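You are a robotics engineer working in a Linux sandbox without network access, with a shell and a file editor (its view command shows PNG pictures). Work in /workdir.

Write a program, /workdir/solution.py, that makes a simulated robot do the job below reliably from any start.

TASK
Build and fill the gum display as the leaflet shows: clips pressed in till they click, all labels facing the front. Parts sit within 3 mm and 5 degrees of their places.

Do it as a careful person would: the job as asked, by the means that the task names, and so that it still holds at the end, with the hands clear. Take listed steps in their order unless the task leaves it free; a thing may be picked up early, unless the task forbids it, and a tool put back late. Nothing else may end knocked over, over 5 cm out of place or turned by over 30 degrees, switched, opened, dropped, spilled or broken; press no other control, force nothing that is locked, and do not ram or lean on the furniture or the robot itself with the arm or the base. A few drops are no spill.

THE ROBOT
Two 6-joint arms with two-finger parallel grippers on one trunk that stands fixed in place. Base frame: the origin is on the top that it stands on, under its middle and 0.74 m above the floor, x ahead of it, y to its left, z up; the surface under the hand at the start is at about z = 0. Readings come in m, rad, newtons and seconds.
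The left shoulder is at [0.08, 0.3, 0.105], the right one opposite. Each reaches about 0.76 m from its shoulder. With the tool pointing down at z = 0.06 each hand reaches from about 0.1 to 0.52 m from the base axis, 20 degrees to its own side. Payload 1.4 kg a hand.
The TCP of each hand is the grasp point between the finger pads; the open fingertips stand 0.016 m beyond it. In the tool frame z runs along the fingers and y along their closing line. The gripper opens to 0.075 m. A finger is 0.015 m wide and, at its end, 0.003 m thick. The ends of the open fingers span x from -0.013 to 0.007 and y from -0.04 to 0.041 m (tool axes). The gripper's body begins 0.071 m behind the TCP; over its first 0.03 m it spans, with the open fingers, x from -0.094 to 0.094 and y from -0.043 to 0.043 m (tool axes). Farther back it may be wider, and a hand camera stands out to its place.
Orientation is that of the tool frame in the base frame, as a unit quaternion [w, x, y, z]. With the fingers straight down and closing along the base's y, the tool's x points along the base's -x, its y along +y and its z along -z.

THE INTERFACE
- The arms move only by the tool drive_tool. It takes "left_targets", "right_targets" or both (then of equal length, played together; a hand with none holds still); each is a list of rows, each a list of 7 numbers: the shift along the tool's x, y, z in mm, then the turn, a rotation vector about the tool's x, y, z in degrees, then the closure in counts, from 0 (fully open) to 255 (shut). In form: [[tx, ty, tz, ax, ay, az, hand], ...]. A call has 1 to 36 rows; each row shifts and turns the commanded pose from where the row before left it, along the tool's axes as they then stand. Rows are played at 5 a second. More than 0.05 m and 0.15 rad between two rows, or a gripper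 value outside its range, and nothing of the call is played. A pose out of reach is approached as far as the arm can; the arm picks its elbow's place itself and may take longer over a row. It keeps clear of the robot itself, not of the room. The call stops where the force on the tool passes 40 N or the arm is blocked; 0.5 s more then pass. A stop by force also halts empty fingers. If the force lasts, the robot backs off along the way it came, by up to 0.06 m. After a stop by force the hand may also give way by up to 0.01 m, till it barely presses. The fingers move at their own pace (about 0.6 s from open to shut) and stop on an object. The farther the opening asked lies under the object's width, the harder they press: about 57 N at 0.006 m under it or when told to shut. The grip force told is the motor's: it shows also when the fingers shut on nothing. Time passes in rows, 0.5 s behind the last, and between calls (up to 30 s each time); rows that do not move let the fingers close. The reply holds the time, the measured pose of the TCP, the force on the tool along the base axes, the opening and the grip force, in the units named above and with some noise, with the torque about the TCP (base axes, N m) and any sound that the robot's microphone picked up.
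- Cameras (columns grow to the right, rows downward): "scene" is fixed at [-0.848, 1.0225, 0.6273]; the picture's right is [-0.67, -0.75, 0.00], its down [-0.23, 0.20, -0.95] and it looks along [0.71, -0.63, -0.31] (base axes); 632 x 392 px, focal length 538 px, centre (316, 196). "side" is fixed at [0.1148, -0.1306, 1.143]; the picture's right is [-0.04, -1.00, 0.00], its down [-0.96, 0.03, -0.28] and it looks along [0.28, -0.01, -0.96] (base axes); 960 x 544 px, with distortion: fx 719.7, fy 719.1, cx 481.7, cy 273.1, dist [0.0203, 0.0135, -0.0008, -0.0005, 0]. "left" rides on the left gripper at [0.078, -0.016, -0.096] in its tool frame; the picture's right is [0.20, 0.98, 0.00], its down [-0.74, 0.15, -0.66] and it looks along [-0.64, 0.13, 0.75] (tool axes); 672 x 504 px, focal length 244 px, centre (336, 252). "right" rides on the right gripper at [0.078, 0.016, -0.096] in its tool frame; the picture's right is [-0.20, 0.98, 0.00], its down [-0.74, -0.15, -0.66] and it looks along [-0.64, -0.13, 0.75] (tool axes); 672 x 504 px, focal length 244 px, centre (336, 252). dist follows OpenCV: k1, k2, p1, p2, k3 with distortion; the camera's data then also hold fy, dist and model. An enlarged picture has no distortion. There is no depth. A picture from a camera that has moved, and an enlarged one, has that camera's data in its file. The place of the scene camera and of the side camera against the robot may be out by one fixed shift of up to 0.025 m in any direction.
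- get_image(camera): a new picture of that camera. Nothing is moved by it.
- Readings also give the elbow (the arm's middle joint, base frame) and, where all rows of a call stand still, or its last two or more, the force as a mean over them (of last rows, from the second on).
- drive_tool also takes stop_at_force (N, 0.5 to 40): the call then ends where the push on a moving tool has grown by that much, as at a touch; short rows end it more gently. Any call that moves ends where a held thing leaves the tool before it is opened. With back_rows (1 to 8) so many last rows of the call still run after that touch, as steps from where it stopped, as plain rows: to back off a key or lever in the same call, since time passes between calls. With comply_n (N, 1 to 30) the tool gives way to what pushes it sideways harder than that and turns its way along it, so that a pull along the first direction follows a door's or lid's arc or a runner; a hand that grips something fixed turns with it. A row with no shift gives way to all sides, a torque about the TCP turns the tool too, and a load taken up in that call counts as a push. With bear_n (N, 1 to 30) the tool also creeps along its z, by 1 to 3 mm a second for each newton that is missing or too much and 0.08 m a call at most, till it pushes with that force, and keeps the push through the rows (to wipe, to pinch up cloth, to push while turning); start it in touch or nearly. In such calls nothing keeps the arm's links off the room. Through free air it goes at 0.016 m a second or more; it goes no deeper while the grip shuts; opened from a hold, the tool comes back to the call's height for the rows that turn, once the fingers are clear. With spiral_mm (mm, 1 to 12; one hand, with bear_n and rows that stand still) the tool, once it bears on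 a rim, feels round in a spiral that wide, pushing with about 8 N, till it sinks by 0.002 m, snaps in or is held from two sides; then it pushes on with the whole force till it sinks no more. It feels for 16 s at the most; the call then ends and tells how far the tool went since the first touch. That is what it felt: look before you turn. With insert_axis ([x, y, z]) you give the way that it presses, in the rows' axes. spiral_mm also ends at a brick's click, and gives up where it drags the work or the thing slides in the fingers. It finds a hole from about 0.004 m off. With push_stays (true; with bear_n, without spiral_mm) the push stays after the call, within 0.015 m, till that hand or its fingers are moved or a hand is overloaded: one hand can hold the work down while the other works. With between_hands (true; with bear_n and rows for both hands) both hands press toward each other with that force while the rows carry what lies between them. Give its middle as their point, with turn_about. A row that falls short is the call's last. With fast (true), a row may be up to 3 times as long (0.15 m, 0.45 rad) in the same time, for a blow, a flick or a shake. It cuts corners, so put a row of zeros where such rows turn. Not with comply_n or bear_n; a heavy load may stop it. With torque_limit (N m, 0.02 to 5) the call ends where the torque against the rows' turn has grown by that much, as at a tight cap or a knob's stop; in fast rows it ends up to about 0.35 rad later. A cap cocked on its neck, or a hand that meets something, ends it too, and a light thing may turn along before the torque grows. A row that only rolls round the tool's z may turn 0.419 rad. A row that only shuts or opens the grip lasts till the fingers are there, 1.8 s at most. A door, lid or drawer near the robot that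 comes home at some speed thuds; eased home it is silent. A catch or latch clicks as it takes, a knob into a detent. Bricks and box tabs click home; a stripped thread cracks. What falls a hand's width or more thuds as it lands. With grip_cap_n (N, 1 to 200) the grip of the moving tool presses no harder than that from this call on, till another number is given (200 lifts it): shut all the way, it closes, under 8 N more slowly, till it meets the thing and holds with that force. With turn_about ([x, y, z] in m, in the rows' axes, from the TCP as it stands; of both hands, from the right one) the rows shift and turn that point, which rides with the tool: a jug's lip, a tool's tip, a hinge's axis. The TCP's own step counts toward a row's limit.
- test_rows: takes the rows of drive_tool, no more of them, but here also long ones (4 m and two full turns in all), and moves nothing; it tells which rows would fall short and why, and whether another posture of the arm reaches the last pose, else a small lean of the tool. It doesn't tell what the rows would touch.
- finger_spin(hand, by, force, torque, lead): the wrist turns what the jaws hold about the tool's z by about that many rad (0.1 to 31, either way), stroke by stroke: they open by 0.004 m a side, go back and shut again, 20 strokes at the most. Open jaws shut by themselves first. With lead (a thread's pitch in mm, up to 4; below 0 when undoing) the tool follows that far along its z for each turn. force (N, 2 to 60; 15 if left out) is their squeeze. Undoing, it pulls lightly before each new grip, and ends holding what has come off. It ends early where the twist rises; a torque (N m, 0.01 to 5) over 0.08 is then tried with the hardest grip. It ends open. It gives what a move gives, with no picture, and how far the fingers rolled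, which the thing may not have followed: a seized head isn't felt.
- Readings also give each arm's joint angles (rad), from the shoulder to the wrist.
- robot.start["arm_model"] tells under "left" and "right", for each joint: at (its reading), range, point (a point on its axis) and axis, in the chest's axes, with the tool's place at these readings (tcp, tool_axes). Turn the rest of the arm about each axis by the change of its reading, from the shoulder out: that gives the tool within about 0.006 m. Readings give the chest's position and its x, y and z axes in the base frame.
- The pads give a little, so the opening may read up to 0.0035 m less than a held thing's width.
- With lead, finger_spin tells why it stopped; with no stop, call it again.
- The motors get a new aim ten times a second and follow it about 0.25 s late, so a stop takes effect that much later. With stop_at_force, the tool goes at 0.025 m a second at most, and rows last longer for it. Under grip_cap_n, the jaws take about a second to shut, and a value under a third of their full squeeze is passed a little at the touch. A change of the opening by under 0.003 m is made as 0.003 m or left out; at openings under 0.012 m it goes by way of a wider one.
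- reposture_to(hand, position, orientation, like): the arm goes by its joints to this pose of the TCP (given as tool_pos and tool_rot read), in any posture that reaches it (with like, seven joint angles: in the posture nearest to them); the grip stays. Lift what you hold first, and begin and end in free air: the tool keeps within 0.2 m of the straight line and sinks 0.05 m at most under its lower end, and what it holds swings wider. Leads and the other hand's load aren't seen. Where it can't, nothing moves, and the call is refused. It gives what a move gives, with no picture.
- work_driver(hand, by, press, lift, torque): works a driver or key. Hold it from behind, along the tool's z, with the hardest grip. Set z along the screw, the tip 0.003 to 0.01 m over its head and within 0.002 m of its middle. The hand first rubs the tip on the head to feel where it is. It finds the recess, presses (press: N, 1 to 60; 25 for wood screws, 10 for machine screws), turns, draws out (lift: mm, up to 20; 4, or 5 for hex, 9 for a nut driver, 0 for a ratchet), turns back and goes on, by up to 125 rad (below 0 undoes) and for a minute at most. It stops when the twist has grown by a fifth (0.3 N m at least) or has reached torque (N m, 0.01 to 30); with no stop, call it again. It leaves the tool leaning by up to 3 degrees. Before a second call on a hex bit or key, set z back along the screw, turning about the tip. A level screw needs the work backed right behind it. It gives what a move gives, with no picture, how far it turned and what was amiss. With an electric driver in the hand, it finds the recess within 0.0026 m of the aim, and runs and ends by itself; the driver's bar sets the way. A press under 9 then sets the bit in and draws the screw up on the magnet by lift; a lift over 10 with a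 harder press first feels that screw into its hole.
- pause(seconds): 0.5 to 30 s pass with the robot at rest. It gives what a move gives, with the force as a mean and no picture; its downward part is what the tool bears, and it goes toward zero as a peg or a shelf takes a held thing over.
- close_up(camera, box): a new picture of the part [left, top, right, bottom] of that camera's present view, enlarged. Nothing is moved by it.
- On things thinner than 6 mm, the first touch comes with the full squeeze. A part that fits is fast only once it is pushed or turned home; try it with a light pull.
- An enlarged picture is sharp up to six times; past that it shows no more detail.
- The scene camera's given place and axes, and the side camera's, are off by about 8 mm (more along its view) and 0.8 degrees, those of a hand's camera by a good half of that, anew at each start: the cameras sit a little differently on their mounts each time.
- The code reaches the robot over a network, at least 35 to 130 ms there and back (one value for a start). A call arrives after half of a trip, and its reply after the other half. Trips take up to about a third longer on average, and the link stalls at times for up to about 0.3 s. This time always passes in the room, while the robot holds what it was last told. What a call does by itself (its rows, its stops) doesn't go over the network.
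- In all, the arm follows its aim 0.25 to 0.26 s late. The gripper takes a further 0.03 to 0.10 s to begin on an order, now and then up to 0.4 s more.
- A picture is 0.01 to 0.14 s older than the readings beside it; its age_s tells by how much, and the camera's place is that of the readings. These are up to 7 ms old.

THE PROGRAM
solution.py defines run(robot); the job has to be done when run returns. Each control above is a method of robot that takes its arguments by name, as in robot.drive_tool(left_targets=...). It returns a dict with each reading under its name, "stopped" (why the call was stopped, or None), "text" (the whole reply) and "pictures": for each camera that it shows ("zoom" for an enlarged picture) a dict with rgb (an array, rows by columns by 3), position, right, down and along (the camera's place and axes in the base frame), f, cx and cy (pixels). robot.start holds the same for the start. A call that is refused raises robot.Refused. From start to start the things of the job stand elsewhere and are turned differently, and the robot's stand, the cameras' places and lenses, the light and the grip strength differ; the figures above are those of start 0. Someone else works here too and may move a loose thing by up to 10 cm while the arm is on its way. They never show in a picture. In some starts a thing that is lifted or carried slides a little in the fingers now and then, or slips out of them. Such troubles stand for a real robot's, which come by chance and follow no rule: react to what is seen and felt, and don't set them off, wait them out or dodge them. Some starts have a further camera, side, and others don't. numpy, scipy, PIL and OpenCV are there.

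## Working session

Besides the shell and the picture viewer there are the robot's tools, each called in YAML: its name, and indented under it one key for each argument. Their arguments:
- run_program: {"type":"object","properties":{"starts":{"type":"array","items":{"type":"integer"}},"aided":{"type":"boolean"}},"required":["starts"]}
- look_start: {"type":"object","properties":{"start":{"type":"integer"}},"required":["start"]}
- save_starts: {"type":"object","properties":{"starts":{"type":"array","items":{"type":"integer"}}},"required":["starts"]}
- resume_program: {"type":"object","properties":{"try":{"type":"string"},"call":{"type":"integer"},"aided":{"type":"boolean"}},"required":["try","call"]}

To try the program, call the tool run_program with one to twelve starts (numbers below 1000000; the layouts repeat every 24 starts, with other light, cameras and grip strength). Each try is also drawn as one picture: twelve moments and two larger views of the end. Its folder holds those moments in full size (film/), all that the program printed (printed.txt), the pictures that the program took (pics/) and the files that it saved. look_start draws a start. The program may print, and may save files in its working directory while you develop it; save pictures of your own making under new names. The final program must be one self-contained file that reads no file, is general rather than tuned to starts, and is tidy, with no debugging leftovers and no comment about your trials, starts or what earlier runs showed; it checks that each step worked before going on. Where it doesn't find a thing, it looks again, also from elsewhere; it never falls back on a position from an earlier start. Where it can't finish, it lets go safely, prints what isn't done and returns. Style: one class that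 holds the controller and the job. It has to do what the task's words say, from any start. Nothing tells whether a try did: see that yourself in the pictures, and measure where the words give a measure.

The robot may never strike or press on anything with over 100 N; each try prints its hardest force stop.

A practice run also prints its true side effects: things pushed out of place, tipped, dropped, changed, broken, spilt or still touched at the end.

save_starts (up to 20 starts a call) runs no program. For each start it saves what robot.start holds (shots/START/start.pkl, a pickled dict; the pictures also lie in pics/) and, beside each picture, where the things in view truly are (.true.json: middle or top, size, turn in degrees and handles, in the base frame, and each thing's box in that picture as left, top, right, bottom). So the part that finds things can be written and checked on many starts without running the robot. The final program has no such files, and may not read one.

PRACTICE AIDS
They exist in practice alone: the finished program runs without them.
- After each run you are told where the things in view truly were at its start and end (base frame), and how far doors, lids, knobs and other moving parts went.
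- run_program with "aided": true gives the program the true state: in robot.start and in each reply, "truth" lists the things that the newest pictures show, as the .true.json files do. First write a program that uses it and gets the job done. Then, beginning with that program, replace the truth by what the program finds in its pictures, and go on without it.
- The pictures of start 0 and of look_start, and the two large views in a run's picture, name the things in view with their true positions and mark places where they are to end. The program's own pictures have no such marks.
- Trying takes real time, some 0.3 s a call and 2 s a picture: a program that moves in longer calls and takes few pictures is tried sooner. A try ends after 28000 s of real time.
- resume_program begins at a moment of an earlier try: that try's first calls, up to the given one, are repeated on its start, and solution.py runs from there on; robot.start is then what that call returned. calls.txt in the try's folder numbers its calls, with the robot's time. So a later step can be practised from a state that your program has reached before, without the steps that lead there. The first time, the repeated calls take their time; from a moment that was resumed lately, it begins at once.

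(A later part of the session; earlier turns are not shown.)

```bash
cd /workdir && for d in $(ls -dv runs/024_*); do echo $d; grep FINAL $d/log.txt | cut -c1-1500; done
```

```text
runs/024_start1
1322 1833s FINAL di [-0.5 0.6 -0.3 -90.0 0.0] di [0.2 0.5 -0.3 -90.0 0.0] di [-0.0 0.7 -0.3 -90.0 0.0] di [-0.3 0.9 -0.3 -90.0 0.0] pu [-0.6 0.1 -0.3 -1.0 0.0] pu [-66.6 0.1 -0.3 -1.0 0.0] pu [-0.1 -0.7 -0.3 0.0 0.0] ra [-0.3 -0.6 -0.3 0.0 0.0] ti [-1.3 -0.3 0.2 0.0 0.0] po [-0.6 1.7 0.0 0.0 0.0] po [-0.5 -0.8 0.0 -1.0 0.0] po [-0.4 -0.1 0.0 0.0 0.0] po [-0.6 0.9 0.0 0.0 0.0] po [-1.1 -0.3 0.0 -1.0 0.0] po [-1.0 0.4 0.0 -1.0 0.0] si [-0.2 3.2 2.0 0.0 3.0]
runs/024_start2
1251 1694s FINAL di [-0.5 -0.3 -0.3 -90.0 0.0] di [0.1 -0.3 -0.3 -90.0 0.0] di [0.8 -0.4 -0.3 -90.0 0.0] di [0.5 -0.4 -0.3 -89.0 0.0] pu [-0.0 -0.7 -0.3 0.0 0.0] pu [-66.0 -0.7 -0.3 0.0 0.0] pu [0.1 0.7 -0.3 1.0 0.0] ra [0.8 -0.1 -0.3 0.0 0.0] ti [0.8 0.2 0.2 0.0 0.0] po [0.7 0.5 0.0 1.0 0.0] po [1.7 -0.8 0.0 0.0 0.0] po [0.8 1.9 0.0 1.0 0.0] po [0.9 1.0 0.0 1.0 0.0] po [-0.0 0.7 0.0 0.0 0.0] po [2.0 1.4 0.0 0.0 0.0] si [0.2 0.0 2.0 0.0 0.0]
runs/024_start4
1075 1476s FINAL di [0.6 0.7 -0.3 -90.0 0.0] di [-0.4 0.2 -0.3 -90.0 0.0] di [-0.5 -0.2 -0.3 -90.0 0.0] di [-0.6 0.4 -0.3 -90.0 0.0] pu [0.4 0.5 -0.3 -1.0 0.0] pu [-65.6 0.5 -0.3 -1.0 0.0] pu [0.3 -0.8 -0.3 0.0 0.0] ra [-0.5 -0.4 -0.3 0.0 0.0] ti [-1.0 0.5 0.2 -1.0 0.0] po [-1.5 0.3 0.0 -1.0 0.0] po [0.0 -0.6 0.0 -1.0 0.0] po [-0.6 -0.8 0.0 0.0 0.0] po [0.9 -0.2 0.0 0.0 0.0] po [-0.8 0.5 0.0 0.0 0.0] po [0.6 -0.5 0.0 0.0 0.0] si [-0.4 -2.5 2.0 0.0 2.0]
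runs/024_start5
1149 1543s FINAL di [0.5 -0.3 -0.3 -90.0 0.0] di [0.1 -0.3 -0.3 -90.0 0.0] di [0.8 -0.4 -0.3 -90.0 0.0] di [0.5 -0.4 -0.3 -90.0 0.0] pu [0.0 0.3 -0.3 0.0 0.0] pu [66.1 0.7 -0.3 0.0 0.0] pu [0.1 0.7 -0.3 0.0 0.0] ra [-0.1 1.0 -0.3 0.0 0.0] ti [-0.2 0.3 0.2 0.0 0.0] po [0.6 -0.5 0.0 0.0 0.0] po [-0.3 0.3 0.0 0.0 0.0] po [0.8 0.9 0.0 0.0 0.0] po [-1.1 1.1 0.0 0.0 0.0] po [1.0 2.7 0.0 0.0 0.0] po [1.0 0.4 0.0 0.0 0.0] si [0.2 1.0 2.0 0.0 0.0]
runs/024_start6
1154 1505s FINAL di [-0.8 -0.3 -0.3 -90.0 0.0] di [-0.2 0.5 -0.3 -90.0 0.0] di [-0.7 0.5 -0.3 -90.0 0.0] di [-0.1 0.3 -0.3 -90.0 0.0] pu [66.0 -0.9 -0.3 0.0 0.0] pu [0.0 -0.9 -0.3 0.0 0.0] pu [0.2 -0.4 -0.3 -1.0 0.0] ra [-0.2 -0.1 -0.3 0.0 0.0] ti [0.2 -0.7 0.2 0.0 0.0] po [-0.1 -1.3 0.0 0.0 0.0] po [0.1 1.3 0.0 0.0 0.0] po [0.1 -0.2 0.0 0.0 0.0] po [0.3 0.1 0.0 0.0 0.0] po [0.3 -1.3 0.0 0.0 0.0] po [0.4 -0.8 0.0 -1.0 0.0] si [-0.2 0.1 2.0 0.0 0.0]
runs/024_start7
1280 1800s FINAL di [0.5 0.7 -0.3 -90.0 0.0] di [0.2 0.7 -0.3 -90.0 0.0] di [-0.1 0.6 -0.3 -90.0 0.0] di [-0.4 0.6 -0.3 -90.0 0.0] pu [66.1 0.0 -0.3 0.0 0.0] pu [0.1 0.0 -0.3 0.0 0.0] pu [0.1 -0.3 -0.3 0.0 0.0] ra [-1.2 0.0 -0.3 0.0 0.0] ti [-1.2 0.3 0.2 0.0 0.0] po [0.6 -0.5 0.0 -1.0 0.0] po [1.7 1.2 0.0 -1.0 0.0] po [0.7 -1.1 0.0 0.0 0.0] po [1.0 2.0 0.0 0.0 0.0] po [1.0 1.7 0.0 -1.0 0.0] po [0.0 1.4 0.0 0.0 0.0] si [0.1 -2.9 2.0 0.0 3.0]
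runs/024_start8
1642 2501s FINAL di [0.9 -0.5 -0.3 -90.0 0.0] di [1.0 0.3 -0.3 -90.0 0.0] di [-0.1 0.3 -0.3 -90.0 0.0] di [-0.3 0.1 -0.3 -90.0 0.0] pu [0.0 0.1 -0.3 0.0 0.0] pu [-66.0 0.1 -0.3 0.0 0.0] pu [0.5 -0.2 -0.3 0.0 0.0] ra [-0.1 -0.1 -0.3 0.0 0.0] ti [-0.5 0.2 0.2 0.0 0.0] po [1.1 0.7 0.0 0.0 0.0] po [1.3 0.6 0.0 0.0 0.0] po [0.3 -0.2 0.0 -1.0 0.0] po [1.1 51.2 0.0 0.0 0.0] po [-0.3 -1.3 0.0 0.0 0.0] po [-0.0 2.7 0.0 -1.0 0.0] si [370.9 -148.9 -10.0 268.0 0.0]
runs/024_start9
1656 2286s FINAL di [-1.1 0.1 -0.3 -89.0 0.0] di [-0.6 0.1 -0.3 -90.0 0.0] di [-0.2 0.2 -0.3 -90.0 0.0] di [0.3 0.3 -0.3 -90.0 0.0] pu [-0.1 -0.6 -0.3 1.0 0.0] pu [-0.2 -0.1 -0.3 1.0 0.0] pu [-66.2 -0.1 -0.3 1.0 0.0] ra [0.7 0.2 -0.3 0.0 0.0] ti [0.8 -0.7 0.2 0.0 0.0] po [0.5 0.2 0.0 0.0 0.0] po [0.6 -0.3 0.0 0.0 0.0] po [1.4 1.3 0.0 0.0 0.0] po [1.2 1.0 0.0 0.0 0.0] po [1.3 0.5 0.0 0.0 0.0] po [2.2 1.1 0.0 1.0 0.0] si [-1.0 0.2 2.0 0.0 0.0]
runs/024_start13
988 1349s FINAL di [0.0 -0.0 -0.3 -90.0 0.0] di [-0.0 0.5 -0.3 -90.0 0.0] di [0.1 -0.0 -0.3 -90.0 0.0] di [1.1 0.6 -0.3 -90.0 0.0] pu [-0.7 0.3 -0.3 0.0 0.0] pu [-0.2 0.4 -0.3 0.0 0.0] pu [-66.2 0.4 -0.3 0.0 0.0] ra [-0.5 0.5 -0.3 0.0 0.0] ti [-0.6 0.2 0.2 0.0 0.0] po [0.1 0.4 0.0 1.0 0.0] po [-0.5 0.3 0.0 0.0 0.0] po [0.0 0.4 0.0 0.0 0.0] po [-0.9 1.4 0.0 0.0 0.0] po [-1.6 2.3 0.0 0.0 0.0] po [-2.1 2.3 0.0 0.0 0.0] si [0.1 -2.3 2.0 0.0 2.0]
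runs/024_start17
964 1305s FINAL di [0.8 -0.1 -0.3 -90.0 0.0] di [0.1 -0.5 -0.3 -90.0 0.0] di [-0.2 0.0 -0.3 89.0 0.0] di [-0.9 -0.4 -0.3 -90.0 0.0] pu [0.8 0.5 -0.3 -1.0 0.0] pu [-65.2 0.5 -0.3 -1.0 0.0] pu [0.7 -0.5 -0.3 0.0 0.0] ra [-0.3 -0.3 -0.3 0.0 0.0] ti [-1.0 -0.1 0.2 0.0 0.0] po [0.4 1.8 0.0 0.0 0.0] po [0.8 1.1 0.0 0.0 0.0] po [-0.0 -0.2 0.0 -1.0 0.0] po [0.6 0.4 0.0 -1.0 0.0] po [-1.3 -0.5 0.0 0.0 0.0] po [-1.1 1.0 0.0 0.0 0.0] si [-0.4 -0.9 2.0 0.0 0.0]
runs/024_start21
1168 1555s FINAL di [1.1 0.5 -0.3 -90.0 0.0] di [1.0 0.3 -0.3 -90.0 0.0] di [0.8 0.1 -0.3 -90.0 0.0] di [-0.3 0.1 -0.3 -90.0 0.0] pu [0.3 1.0 -0.3 0.0 0.0] pu [0.3 -0.1 -0.3 -1.0 0.0] pu [-65.7 -0.1 -0.3 -1.0 0.0] ra [-0.1 -0.1 -0.3 0.0 0.0] ti [-0.3 1.1 0.2 0.0 0.0] po [1.4 1.7 0.0 0.0 0.0] po [-0.6 1.1 0.0 0.0 0.0] po [0.1 2.9 0.0 0.0 0.0] po [0.5 2.7 0.0 0.0 0.0] po [-0.5 1.9 0.0 0.0 0.0] po [-1.2 2.0 0.0 0.0 0.0] si [0.0 -3.0 2.0 0.0 2.0]
runs/024_start23
1074 1422s FINAL di [-0.6 -0.4 -0.3 -90.0 0.0] di [-0.5 0.2 -0.3 -90.0 0.0] di [0.6 -0.3 -0.3 -90.0 0.0] di [0.6 -0.7 -0.3 -90.0 0.0] pu [-0.3 -0.8 -0.3 0.0 0.0] pu [0.2 0.3 -0.3 0.0 0.0] pu [-132.3 -0.8 -0.3 0.0 0.0] ra [0.5 -0.4 -0.3 0.0 0.0] ti [1.2 -0.7 0.2 0.0 0.0] po [0.7 0.2 0.0 -1.0 0.0] po [0.1 0.3 0.0 0.0 0.0] po [1.6 1.3 0.0 0.0 0.0] po [0.3 -1.6 0.0 0.0 0.0] po [1.7 -0.6 0.0 0.0 0.0] po [1.3 1.6 0.0 0.0 0.0] si [-0.4 -0.5 2.0 0.0 0.0]
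```

```bash
cd /workdir && sed -n 1,480p src/i_job.py
```

```text
# ---------------------------------------------------------------- the controller and the job

PICTURE = np.array([672, 504])
CLEAR_VIEW = np.array([336, 125])
SURVEY = ((1.7, 0.6, -1.9, -0.35), (1.2, 0.5, -1.9, 0.7), (0.7, 0.6, -1.9), (0, 0.6, -1.9), (-0.8, 0.5, -1.9),
          (-0.9, -0.6, 1.9), (-0.1, -0.6, 1.9, 0.3), (0.5, -0.6, 1.9))
WORKSPACE = np.array([0.38, 0, 0]), (0.42, 0.9)
SHAKE = np.outer([1, -0.85, 0.7, -0.55, 0.4, -0.25, 0], [0.45, 0.75, -0.65, 0.7, 0.7, 0.6]) * DEG
GOOD_FIT = 0.55
IN_HOLDER = shift(0.004 * Z)
EMPTY = 0.6 * MM
DOUBT = 1.2 * MM
BLIND = 6 * MM
NEARLY = 4
TRIES = 9


def high_posture(hand, yaw, lean, roll, stretch=0.0):
    """A posture well above everything on the table; the right arm mirrors the left."""
    return np.array([yaw * SIDE[hand], stretch - 0.2, 1.5 - 1.2 * stretch, 1.45, lean * SIDE[hand], roll * SIDE[hand]])


class DisplayBuilder:
    """Finds the parts with the hand cameras and sets them into the display's base.

    Poses are true ones, in the base frame; an arm's q and aim are joint angles as its motors read them.
    A step that does not work out raises RuntimeError.
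    """

    def __init__(self, robot):
        self.robot = robot
        self.rng = np.random.default_rng(0)
        self.kinds = make_kinds()
        self.places = make_places(self.kinds)
        self.things = []
        self.lost = []
        self.base = None
        self.clicked = False
        self.trouble = None
        self.arms = {hand: Record(hand=hand, errors=np.zeros(ERROR_COUNT), root=arm_root(hand), mount=nominal_mount(hand),
                                  table=None, load=None, grip=None, asked_opening=FULL_OPENING, trim=np.zeros(6))
                     for hand in SIDE}
        self.read(robot.start)
        for arm in self.arms.values():
            arm.aim = arm.q

    # ------------------------------------------------------------ moving

    def read(self, reply):
        self.clicked |= "snap" in str(reply.get("heard"))
        for hand, arm in self.arms.items():
            arm.joints, arm.opening = reply[hand + "_joint angles"], reply[hand + "_opening"]
            q = (np.delete(arm.joints, 2) - [0, 0, 0, 0, np.pi / 2, 0]) * np.where([1, 0, 0, 0, 1, 1], -SIDE[hand], 1)
            rounding = reply[hand + "_tool_pos"] - forward(arm_root(hand), q)[:3, 3]
            arm.q = q + np.linalg.pinv(jacobian(arm_root(hand), q)[:3]) @ rounding
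            if arm.load:
                arm.load.pose = self.tool(arm) @ inv(arm.grip.pose)

    def tool(self, arm):
        return forward(arm.root, true_joints(arm.errors, arm.q))

    def drive(self, arm, postures):
        """Plays a row for each posture."""
        for chunk in np.array_split(postures.clip(JOINT_LOW, JOINT_HIGH), (len(postures) + 35) // 36):
            T = forward(arm_root(arm.hand), np.r_[[arm.aim], chunk])
            steps = inv(T[:-1]) @ T[1:]
            closure = 255 * np.clip(1 - arm.asked_opening / FULL_OPENING, 0, 1)
            rows = np.c_[steps[:, :3, 3] / MM, rotvec(steps[:, :3, :3]) / DEG, np.full(len(steps), closure)]
            reply = self.robot.drive_tool(**{arm.hand + "_targets": rows.tolist()})
            self.read(reply)
            arm.aim = chunk[-1]
            if reply["stopped"]:
                arm.aim, arm.trim = arm.q, np.zeros(6)
                self.attempt(self.anchor, arm)
                raise RuntimeError(f"the {arm.hand} arm was stopped: {reply['stopped']}")

    def anchor(self, arm):
        """Sets an arm's commanded pose outright; rows only move it on, so that it drifts."""
        T = forward(arm_root(arm.hand), arm.aim)
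        quaternion = np.roll(Rotation.from_matrix(T[:3, :3]).as_quat(), 1)
        self.read(self.robot.reposture_to(hand=arm.hand, position=T[:3, 3].tolist(),
                                          orientation=quaternion.tolist(), like=arm.joints))

    def set_opening(self, arm, opening):
        arm.asked_opening = opening
        self.drive(arm, arm.aim[None])

    def other_things(self, *spared):
        return [thing for thing in self.things if not any(thing is each for each in spared)]

    def space(self, arm, opening, ignored=(), load=(), other=None):
        offset, obstacles = arm.errors[:6] * ERROR_SPREAD[:6], FIXTURES + obstacles_of(self.other_things(*ignored))
        return Record(root=arm.root, tool=tool_balls(opening, load), obstacles=obstacles, other=other, floor=0.0,
                      low=JOINT_LOW + offset + 0.02, high=JOINT_HIGH + offset - 0.02)

    def present_space(self, arm):
        other = self.arms[OTHER[arm.hand]]
        load = apply(inv(arm.grip.pose), arm.load.kind.points) if arm.load else ()
        return self.space(arm, max(arm.opening, arm.asked_opening), [arm.load], load,
                          arm_balls(other.root, true_joints(other.errors, other.q), tool_balls(other.opening)))

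    def posture(self, arm, T):
        """The readings at which the tool has these poses."""
        q = read_joints(arm.errors, inverse(arm.root, T))
        if (slack(q) < -0.01).any():
            raise RuntimeError(f"the {arm.hand} arm cannot reach")
        return q.clip(JOINT_LOW, JOINT_HIGH)

    def travel(self, arm, q):
        """Goes to a posture by a way that keeps clear of everything known."""
        path = find_path(self.present_space(arm), *true_joints(arm.errors, np.array([arm.q, q])), self.rng)
        if not path:
            raise RuntimeError(f"no free way for the {arm.hand} arm")
        arm.trim = np.zeros(6)
        self.drive(arm, paced([arm.aim, *read_joints(arm.errors, np.array(path[1:]))]))

    def slide(self, arm, T, gain=0.0, shake=0.0, step=0.015):
        """Goes straight to a pose.

        The gain is the share of the arm's present lag that is made up for, short of bearing down hard.
        A fading shake at the end overcomes friction.
        """
        down = lean_per_newton(arm.root, arm.q, FINGER_TIP * Z)
        trim = arm.trim + gain * (arm.aim - arm.trim - arm.q)
        push = dot(trim * JOINT_STIFFNESS, down) / dot(down * JOINT_STIFFNESS, down)
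        arm.trim = trim - max(push - 10, 0) * down
        start = self.tool(arm)
        way = gap(T, start)
        poses = nudge(start, np.linspace(0 * way, way, int(norm(way[:3]) / 0.012) + 2)[1:])
        rows = paced([arm.aim, *self.posture(arm, poses) + arm.trim], step)
        self.drive(arm, np.r_[rows, rows[-1] + shake * SHAKE] if shake else rows)

    def settle(self, arm, T, points, tolerance, gains, shake=0.0):
        """Goes to a pose until the given points of the tool are within a tolerance (x, y, z) of their places."""
        for gain in gains:
            self.slide(arm, T, gain, shake)
            if norm((apply(self.tool(arm), points) - apply(T, points)) / tolerance).max() < 1:
                break

    def press(self, arm, T, force):
        """Bears down on the held part with the tool at pose T, rocking it a little."""
        q = self.posture(arm, T)
        aim = q + arm.trim + force * lean_per_newton(arm.root, q, inv(arm.grip.pose)[:3, 3])
        self.drive(arm, np.r_[paced([arm.aim, aim], 0.008), aim + SHAKE * (force / 22 + 0.7)])

    def park(self, arm):
        q = high_posture(arm.hand, 1.0, 0, 0)
        if stride(arm.aim, q) > 0.01:
            self.travel(arm, q)
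            self.attempt(self.anchor, arm)

    def make_way(self, arm):
        other = self.arms[OTHER[arm.hand]]
        if not other.load:
            self.park(other)

    # ------------------------------------------------------------ seeing

    def look(self, arm, around=None):
        """A picture from the hand's camera, enlarged round the given points if there are any."""
        if around is None:
            picture = self.robot.get_image(camera=arm.hand)["pictures"][arm.hand]
        else:
            pixels = project(arm.lens, apply(inv(self.tool(arm) @ arm.mount), around)).clip(0, PICTURE)
            size = PICTURE * np.clip(((np.ptp(pixels, axis=0) + 50) / PICTURE).max(), 0.2, 1)
            corner = ((pixels.min(0) + pixels.max(0) - size) / 2).clip(0, PICTURE - size)
            picture = self.robot.close_up(camera=arm.hand, box=np.r_[corner, corner + size].tolist())["pictures"]["zoom"]
        axes = Rotation.from_matrix(np.c_[picture["right"], picture["down"], picture["along"]]).as_matrix()
        other = self.arms[OTHER[arm.hand]]
        view = Record(rgb=np.uint8(picture["rgb"]), focal=picture["f"], hand=arm.hand, opening=arm.opening,
                      centre=np.array([picture["cx"], picture["cy"]]) - 0.5, maps={},
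                      q=inverse(arm_root(arm.hand), pose(axes, picture["position"]) @ inv(nominal_mount(arm.hand))),
                      other=(other, other.q, other.opening))
        if around is None:
            arm.lens = Record(focal=view.focal, centre=view.centre)
        return self.placed_view(view)

    def placed_view(self, view):
        """Gives a view its camera's pose and the robot's solids, by what is now known of the arms' errors."""
        arm = self.arms[view.hand]
        view.tool = forward(arm.root, true_joints(arm.errors, view.q))
        view.pose = view.tool @ arm.mount
        view.robot = [apply(*solid) for solid in ROBOT_SOLIDS]
        view.robot += arm_solids(arm, view.q, view.opening) + arm_solids(*view.other)
        if arm.table is not None:
            view.table = exposed(arm.table, view.rgb)
        return view

    def cover(self, views, *spared):
        """Hides the robot (1) and the known things (2) from the search for silhouettes."""
        solids = [apply(thing.pose, solid) for thing in self.other_things(*spared) for solid in thing.kind.shape.solids]
        for view in views:
            view.covered = paint(view, view.robot) + 2 * paint(view, solids)

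    def hiders(self, thing, solids):
        """Half spaces of these solids of the robot and of all things but one."""
        hulls = [half_spaces(solid / MM) for solid in solids]
        return hulls + [hull @ inv(t.pose) for t in self.other_things(thing) for hull in t.kind.shape.hulls]

    def blockers(self, view, thing):
        """Half spaces of the solids that may hide part of a thing in a view."""
        points = apply(thing.pose, thing.kind.points)
        return [hull - [0, 0, 0, 1.5 * MM] for hull in self.hiders(thing, view.robot)
                if behind(hull, view.pose[:3, 3], points, 0.02).any()]

    def fit(self, view, thing, prior, guesses=None):
        """The best fit of a thing's edges to a view, begun at its known pose or at each of the guesses."""
        kind, fits, blockers = thing.kind, [], self.blockers(view, thing)
        view = with_edges(view, "dark" if kind.name == "base" else kind.colour)
        for guess in [thing.pose] * 2 if guesses is None else guesses:
            found = search(kind.shape, guess, prior, view, blockers, self.rng)
            if kind.is_pot and guesses is not None:
                guess, found = [guess, found] @ label_turn(found, view, kind.colour, blockers)
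            fits.append(refine(kind.shape, found, guess, 4 * prior, view, blockers))
        return max(fits, key=lambda fit: fit.quality)

    def fit_tumbled(self, views, thing):
        """The best fit, to the last of these views, of a part that lies near its known place at any angle."""
        self.cover(views, thing, self.base)
        scores, poses = tumbled(thing.kind, views, centre_of(thing), self.rng)
        fit = self.fit(views[-1], thing, spread(4, 6), likeliest(scores, poses, 12))
        fit.quality *= scores.max() > 0.15
        return fit

    def measure(self, arm, thing, prior, doubts=()):
        """Where a hand's camera finds a thing, weighed against where it was expected; None if it does not show.

        Where the fit is poor it searches farther, and from the further poses given as doubts.
        """
        def merit(fit):
            step = gap(fit.pose, thing.pose, centre)
            return fit.quality - 0.012 * min(step @ np.linalg.solve(prior + 6 * fit.covariance, step), 150) ** 0.5

        view, range_, centre = self.look(arm, corners_of(thing)), 3 * prior + spread(0.7, 0.4), thing.kind.shape.centre
        fit = self.fit(view, thing, range_)
        for guesses, enough in (([thing.pose] * 5, GOOD_FIT + 0.15), (doubts, GOOD_FIT + 0.05)):
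            if fit.quality < enough and len(guesses):
                wider = max((self.fit(view, thing, 9 * range_, [guess]) for guess in guesses), key=merit)
                fit = wider if merit(wider) > merit(fit) + 0.02 else fit
        if fit.quality < GOOD_FIT:
            return None
        if norm(gap(fit.guess, thing.pose)) > 0.1:
            return Record(pose=fit.pose, covariance=6 * fit.covariance, moved=True)
        return weighed(fit, prior, centre)

    def measure_load(self, arm):
        """Checks how the held part sits in the fingers."""
        tool = self.tool(arm)
        swings = self.rng.normal(0, [0.2, 0.5, 0.2], (16, 3)) @ tool[:3, :3].T
        doubts = nudge(arm.load.pose, np.c_[0 * swings, swings], apply(arm.grip.pose, 0.01 * Z))
        found = self.measure(arm, arm.load, spread([1.5, 0.5, 1.5], [1.5, 2, 1], tool[:3, :3]), doubts)
        if not found or not self.holds(arm):
            raise RuntimeError(f"the {arm.load.kind.name} has slipped")
        if found.moved:
            arm.load.pose, arm.grip.pose = found.pose, inv(found.pose) @ tool
        return found

    def against_base(self, arm, thing, found):
        """Takes an arm's own error out of a part's measured pose, by how the base looks to the same camera."""
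        base = self.measure(arm, self.base, spread(2, 0.5)) or Record(pose=self.base.pose, covariance=spread(8, 1.5))
        covariance = found.covariance + carried(base.covariance, centre_of(thing) - centre_of(self.base))
        self.move_base(base.pose, 0.4)
        return Record(pose=inv(base.pose) @ found.pose, covariance=turned(covariance, self.base.pose[:3, :3].T))

    def move_base(self, seen, share):
        """Moves the base, and what is on it, along the table by a share of the way to where it was seen."""
        change = nudge(np.eye(4), share * gap(seen, self.base.pose) * [1, 1, 0, 0, 0, 1], self.base.pose[:3, 3])
        for thing in [self.base] + [place.thing for place in self.places if place.thing]:
            thing.pose = change @ thing.pose

    def go_and_see(self, arm, thing, before, points=None):
        """Brings the camera to a clear view of a thing, or of some points at it, that is unlike those before."""
        points = apply(thing.pose, thing.kind.points[::4]) if points is None else points
        radius, space = thing.kind.shape.radius, self.present_space(arm)
        space.floor, space.other[:, 3] = 0.075, space.other[:, 3] + 0.025
        other = self.arms[OTHER[arm.hand]]
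        near, far = 0.19 + 0.6 * radius, 0.27 + 0.8 * radius + 0.14 * bool(other.load)
        q, steepness = viewpoints(arm, points.mean(0), (near, far), self.rng)
        free = room(space, q[:500]) > ROOM
        if not free.any():
            raise RuntimeError(f"the {arm.hand} camera cannot get a view of the {thing.kind.name}")
        q, steepness = q[:500][free], steepness[:500][free]
        cameras = forward(arm.root, q) @ arm.mount
        eyes, pixels = cameras[:, :3, 3], project(arm.lens, apply(inv(cameras), points))
        hulls = self.hiders(thing, [apply(*ROBOT_SOLIDS[0]), *arm_solids(other, other.q, other.opening)])
        hidden = np.mean([np.any([behind(hull, point, eyes) for hull in hulls], 0) for point in points + 2 * MM * Z], 0)
        hidden += (abs(pixels - CLEAR_VIEW) > CLEAR_VIEW - 15).any(2).mean(1)
        costs = 6 * hidden + 3 * abs(steepness - 0.82) + 3 * norm(eyes - points.mean(0)) + stride(q, arm.q)
        traits = np.c_[0.8 * q, 5 * eyes]
        if before:
            costs -= cdist(traits, before).min(1)
        before.append(traits[costs.argmin()])
        self.travel(arm, read_joints(arm.errors, q[costs.argmin()]).clip(JOINT_LOW, JOINT_HIGH))

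    def survey(self, wander=0.0):
        """Pictures of the whole table from both hands."""
        views = []
        for arm in self.arms.values():
            self.make_way(arm)
            arm.asked_opening = FULL_OPENING
            for yaw, *rest in SURVEY:
                self.travel(arm, high_posture(arm.hand, yaw + self.rng.uniform(-wander, wander), *rest))
                views.append(self.look(arm))
        return views

    def learn_cameras(self, views):
        """Finds each camera's colour cast from the table, and its seat from the fingers that it sees."""
        shape, prior = fingers_shape(FULL_OPENING), spread(4, 0.35)
        for arm in self.arms.values():
            own = [view for view in views if view.hand == arm.hand]
            arm.table, fits = table_colour(own), []
            for view in own:
                view = with_edges(self.placed_view(view), "dark")
                view.pose = nominal_mount(arm.hand)
                found = search(shape, np.eye(4), prior, view, [], self.rng)
                fits.append(refine(shape, found, np.eye(4), prior, view, []))
            fits = sorted(fits, key=lambda fit: -fit.quality)[:3]
            arm.fingers = Record(pose=nudge(np.eye(4), gap(stacked(fits, "pose"), np.eye(4)).mean(0)),
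                                 root=np.linalg.cholesky(fits[0].covariance + spread(0.3, 0.1)))
            arm.mount = true_mount(arm, arm.errors)

    def find_base(self, views):
        """Finds the base, and the errors of both arms from how it looks to them in many postures."""
        kind, found = self.kinds["base"], []
        self.cover([self.placed_view(view) for view in views])
        for view in views:
            for spot in spots(kind, [view], *WORKSPACE)[:2]:
                scores, poses = match(kind, [view], spot)
                if scores.max() > 0.35:
                    guess = Record(kind=kind, pose=poses[scores.argmax()])
                    quarters = guess.pose @ turn(2, np.arange(4) * np.pi / 2)
                    found.append((self.fit(view, guess, spread([6, 6, 10], [1.5, 1.5, 3]), quarters), view))
        best = max((fit for fit, _ in found), key=lambda fit: fit.quality, default=None)
        if not best or best.quality < GOOD_FIT:
            raise RuntimeError("the base is not in sight")
        level = turn(2, np.arctan2(best.pose[1, 0], best.pose[0, 0]), best.pose[:3, 3] * [1, 1, 0])
        found = [(fit, view) for fit, view in found if fit.quality > GOOD_FIT and norm(gap(fit.pose, level)) < 0.3]
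        sightings = [sighting(view, fit, kind.shape.centre) for fit, view in found
                     if all(fit.quality > other.quality - 0.12 for other, its in found if its.hand == view.hand)]
        self.base = Record(kind=kind, pose=calibrate(self.arms, sightings, level))
        self.find_fixtures(views)
        for arm in self.arms.values():
            self.make_way(arm)
            before = []
            for _ in range(5):
                self.go_and_see(arm, self.base, before)
                view = self.look(arm, corners_of(self.base))
                J = jacobian(arm.root, view.q, apply(inv(view.tool), centre_of(self.base)))
                fit = self.fit(view, self.base, J @ J.T * DEG ** 2 + spread(3, 0.3), [self.base.pose] * 3)
                if fit.quality > GOOD_FIT + 0.12:
                    sightings.append(sighting(view, fit, kind.shape.centre))
                    self.base.pose = calibrate(self.arms, sightings, self.base.pose)

    def discover(self, names, views, least):
        """Adds things of the named kinds where their silhouettes fit best, the clearest first."""
        def rated(name, spot):
            scores, poses = match(self.kinds[name], views, spot)
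            return Record(name=name, spot=spot, score=scores.max(), pose=poses[scores.argmax()])

        self.cover(views)
        candidates = [rated(name, spot) for name in sorted(set(names))
                      for spot in spots(self.kinds[name], views, *WORKSPACE)[:4 * names.count(name) + 4]]
        while candidates and max(c.score for c in candidates) > least:
            best = max(candidates, key=lambda c: c.score)
            self.things.append(Record(kind=self.kinds[best.name], pose=best.pose))
            names.remove(best.name)
            self.cover(views)
            reach = 2.5 * self.kinds[best.name].shape.radius
            candidates = [rated(c.name, c.spot) if norm(c.spot - best.spot) < reach else c
                          for c in candidates if c.name in names]

    def polish(self, thing, views, prior):
        """Corrects a thing's place on the table by its edges in the views that show most of it; tells how they fit."""
        def shown(view):
            return len(outline(thing.kind.shape, thing.pose, view, self.blockers(view, thing)).points)

        fits = [self.fit(view, thing, prior) for view in sorted(views, key=shown)[-3:]]
        centre = thing.kind.shape.centre
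        step = np.median(gap(stacked(fits, "pose"), thing.pose, centre), 0)
        thing.pose = nudge(thing.pose, step * [1, 1, 0, 0, 0, 1], centre)
        return stacked(fits, "quality").mean()

    def clearest(self, kind, views, matches, prior, offset=np.eye(4)):
        """Of the things that these matches of silhouettes point to, the one whose edges fit best, and how well."""
        things = [Record(kind=kind, pose=poses[scores.argmax()] @ offset) for scores, poses in matches]
        rated = [(thing, self.polish(thing, views, prior)) for thing in things]
        return max(rated, key=lambda item: item[1], default=(None, 0))

    def find_fixtures(self, views):
        """Finds the tall things round the base: the leaflet, the cartons, and the sign in its holder."""
        self.things, kind = [self.base], self.kinds["leaflet"]
        self.cover([self.placed_view(view) for view in views])
        beyond = centre_of(self.base) + [(x, y, 0.1) for x in (0.25, 0.4) for y in (-0.15, 0, 0.15)]
        matches = [match(kind, views, spot) for spot in beyond]
        self.things.append(self.clearest(kind, views, matches, spread([12, 12, 3], [0.5, 0.5, 3]))[0])
        self.discover(["carton"] * 2, views, 0.25)
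        self.find_sign(views)

    def find_sign(self, views):
        """Finds the brown holder over which the sign's edges fit best, and which way the sign faces."""
        kind = self.kinds["holder"]
        holders = [thing for thing in self.things if thing.kind is kind]
        self.cover(views, *holders)
        matches = [match(kind, views, spot) for spot in spots(kind, views, *WORKSPACE)[:6]]
        sign, quality = self.clearest(self.kinds["sign"], views, matches, spread([8, 8, 2], [0.5, 0.5, 4]), IN_HOLDER)
        if quality > GOOD_FIT:
            if sum(print_ahead(sign, view) for view in views) < 0:
                sign.pose = sign.pose @ turn(2, np.pi)
            self.things = self.other_things(*holders) + [Record(kind=kind, pose=sign.pose @ inv(IN_HOLDER)), sign]

    def missing(self):
        """The names of the parts that are still needed and not known to lie anywhere."""
        names = [place.kind.name for place in self.places if not place.thing]
        for thing in self.loose():
            names.remove(thing.kind.name)
        return names

    def take_stock(self, views):
        self.discover(self.missing(), views, 0.25)

    def search_base(self):
        """Looks for missing parts that have fallen onto the display."""
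        arm, before, views = self.nearer_arm(self.base), [], []
        self.make_way(arm)
        for _ in range(3):
            self.go_and_see(arm, self.base, before)
            views.append(self.look(arm, apply(self.base.pose, slab(300, 280, 0, 70) * MM)))
        for name in self.missing():
            kind, fits = self.kinds[name], []
            self.cover(views, self.base)
            higher = Record(**{**vars(kind), "rests": np.r_[shift(0.014 * Z) @ kind.rests, shift(0.045 * Z) @ kind.rests]})
            for spot in spots(higher, views, centre_of(self.base) * [1, 1, 0], (0.16, 0.16))[:3]:
                thing = Record(kind=kind, pose=shift(spot - kind.shape.centre))
                fits += [self.fit_tumbled(views[k:] + views[:k], thing) for k in (0, 1)]
            best = max(fits, key=lambda fit: fit.quality, default=None)
            if best and best.quality > GOOD_FIT + 0.1:
                self.things.append(Record(kind=kind, pose=best.pose))

    def look_round(self):
        """Looks anew where the loose parts lie, and for those that are missing."""
        views = self.survey(0.3)
        self.things, self.lost = self.other_things(*self.lost), []
        for thing in filter(self.on_table, self.loose()):
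            self.follow(thing, views)
        if "sign" in self.missing():
            self.find_sign(views)
        self.discover(self.missing(), views, 0.5)
        if self.missing():
            self.search_base()
        self.take_stock(views)

    def loose(self):
        return [thing for thing in self.things
                if thing.kind.grips and not any(place.thing is thing for place in self.places)]

    def over_base(self, thing):
        return (abs(apply(inv(self.base.pose), centre_of(thing))) < self.base.kind.shape.corners.max(0))[:2].all()

    def on_table(self, thing):
        return centre_of(thing)[2] < 0.07 and not self.over_base(thing)

    def nearer_arm(self, thing):
        return self.arms["left" if centre_of(thing)[1] > 0 else "right"]

    def misfit(self, thing, place):
        """How far a part is from a place, as a share of what the task allows."""
        off = gap(thing.pose, self.base.pose @ place.pose @ place.kind.twins)
        return np.maximum(norm(off[:, :3]) / (3 * MM), norm(off[:, 3:]) / (5 * DEG)).min()

    def follow(self, thing, views):
        """Moves a loose part to where the views show it, at its place or near it."""
        self.cover(views, thing)
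        centre, best = centre_of(thing), 0.2
        for spot in [centre] + spots(thing.kind, views, centre * [1, 1, 0], (0.15, 0.15))[:4]:
            scores, poses = match(thing.kind, views, spot)
            scores -= norm((spot - centre)[:2]) + 0.04 * norm(gap(poses, thing.pose)[:, 3:]).clip(max=1.5)
            if scores.max() > best:
                best, found = scores.max(), poses[scores.argmax()]
            if best > 0.5:
                break
```

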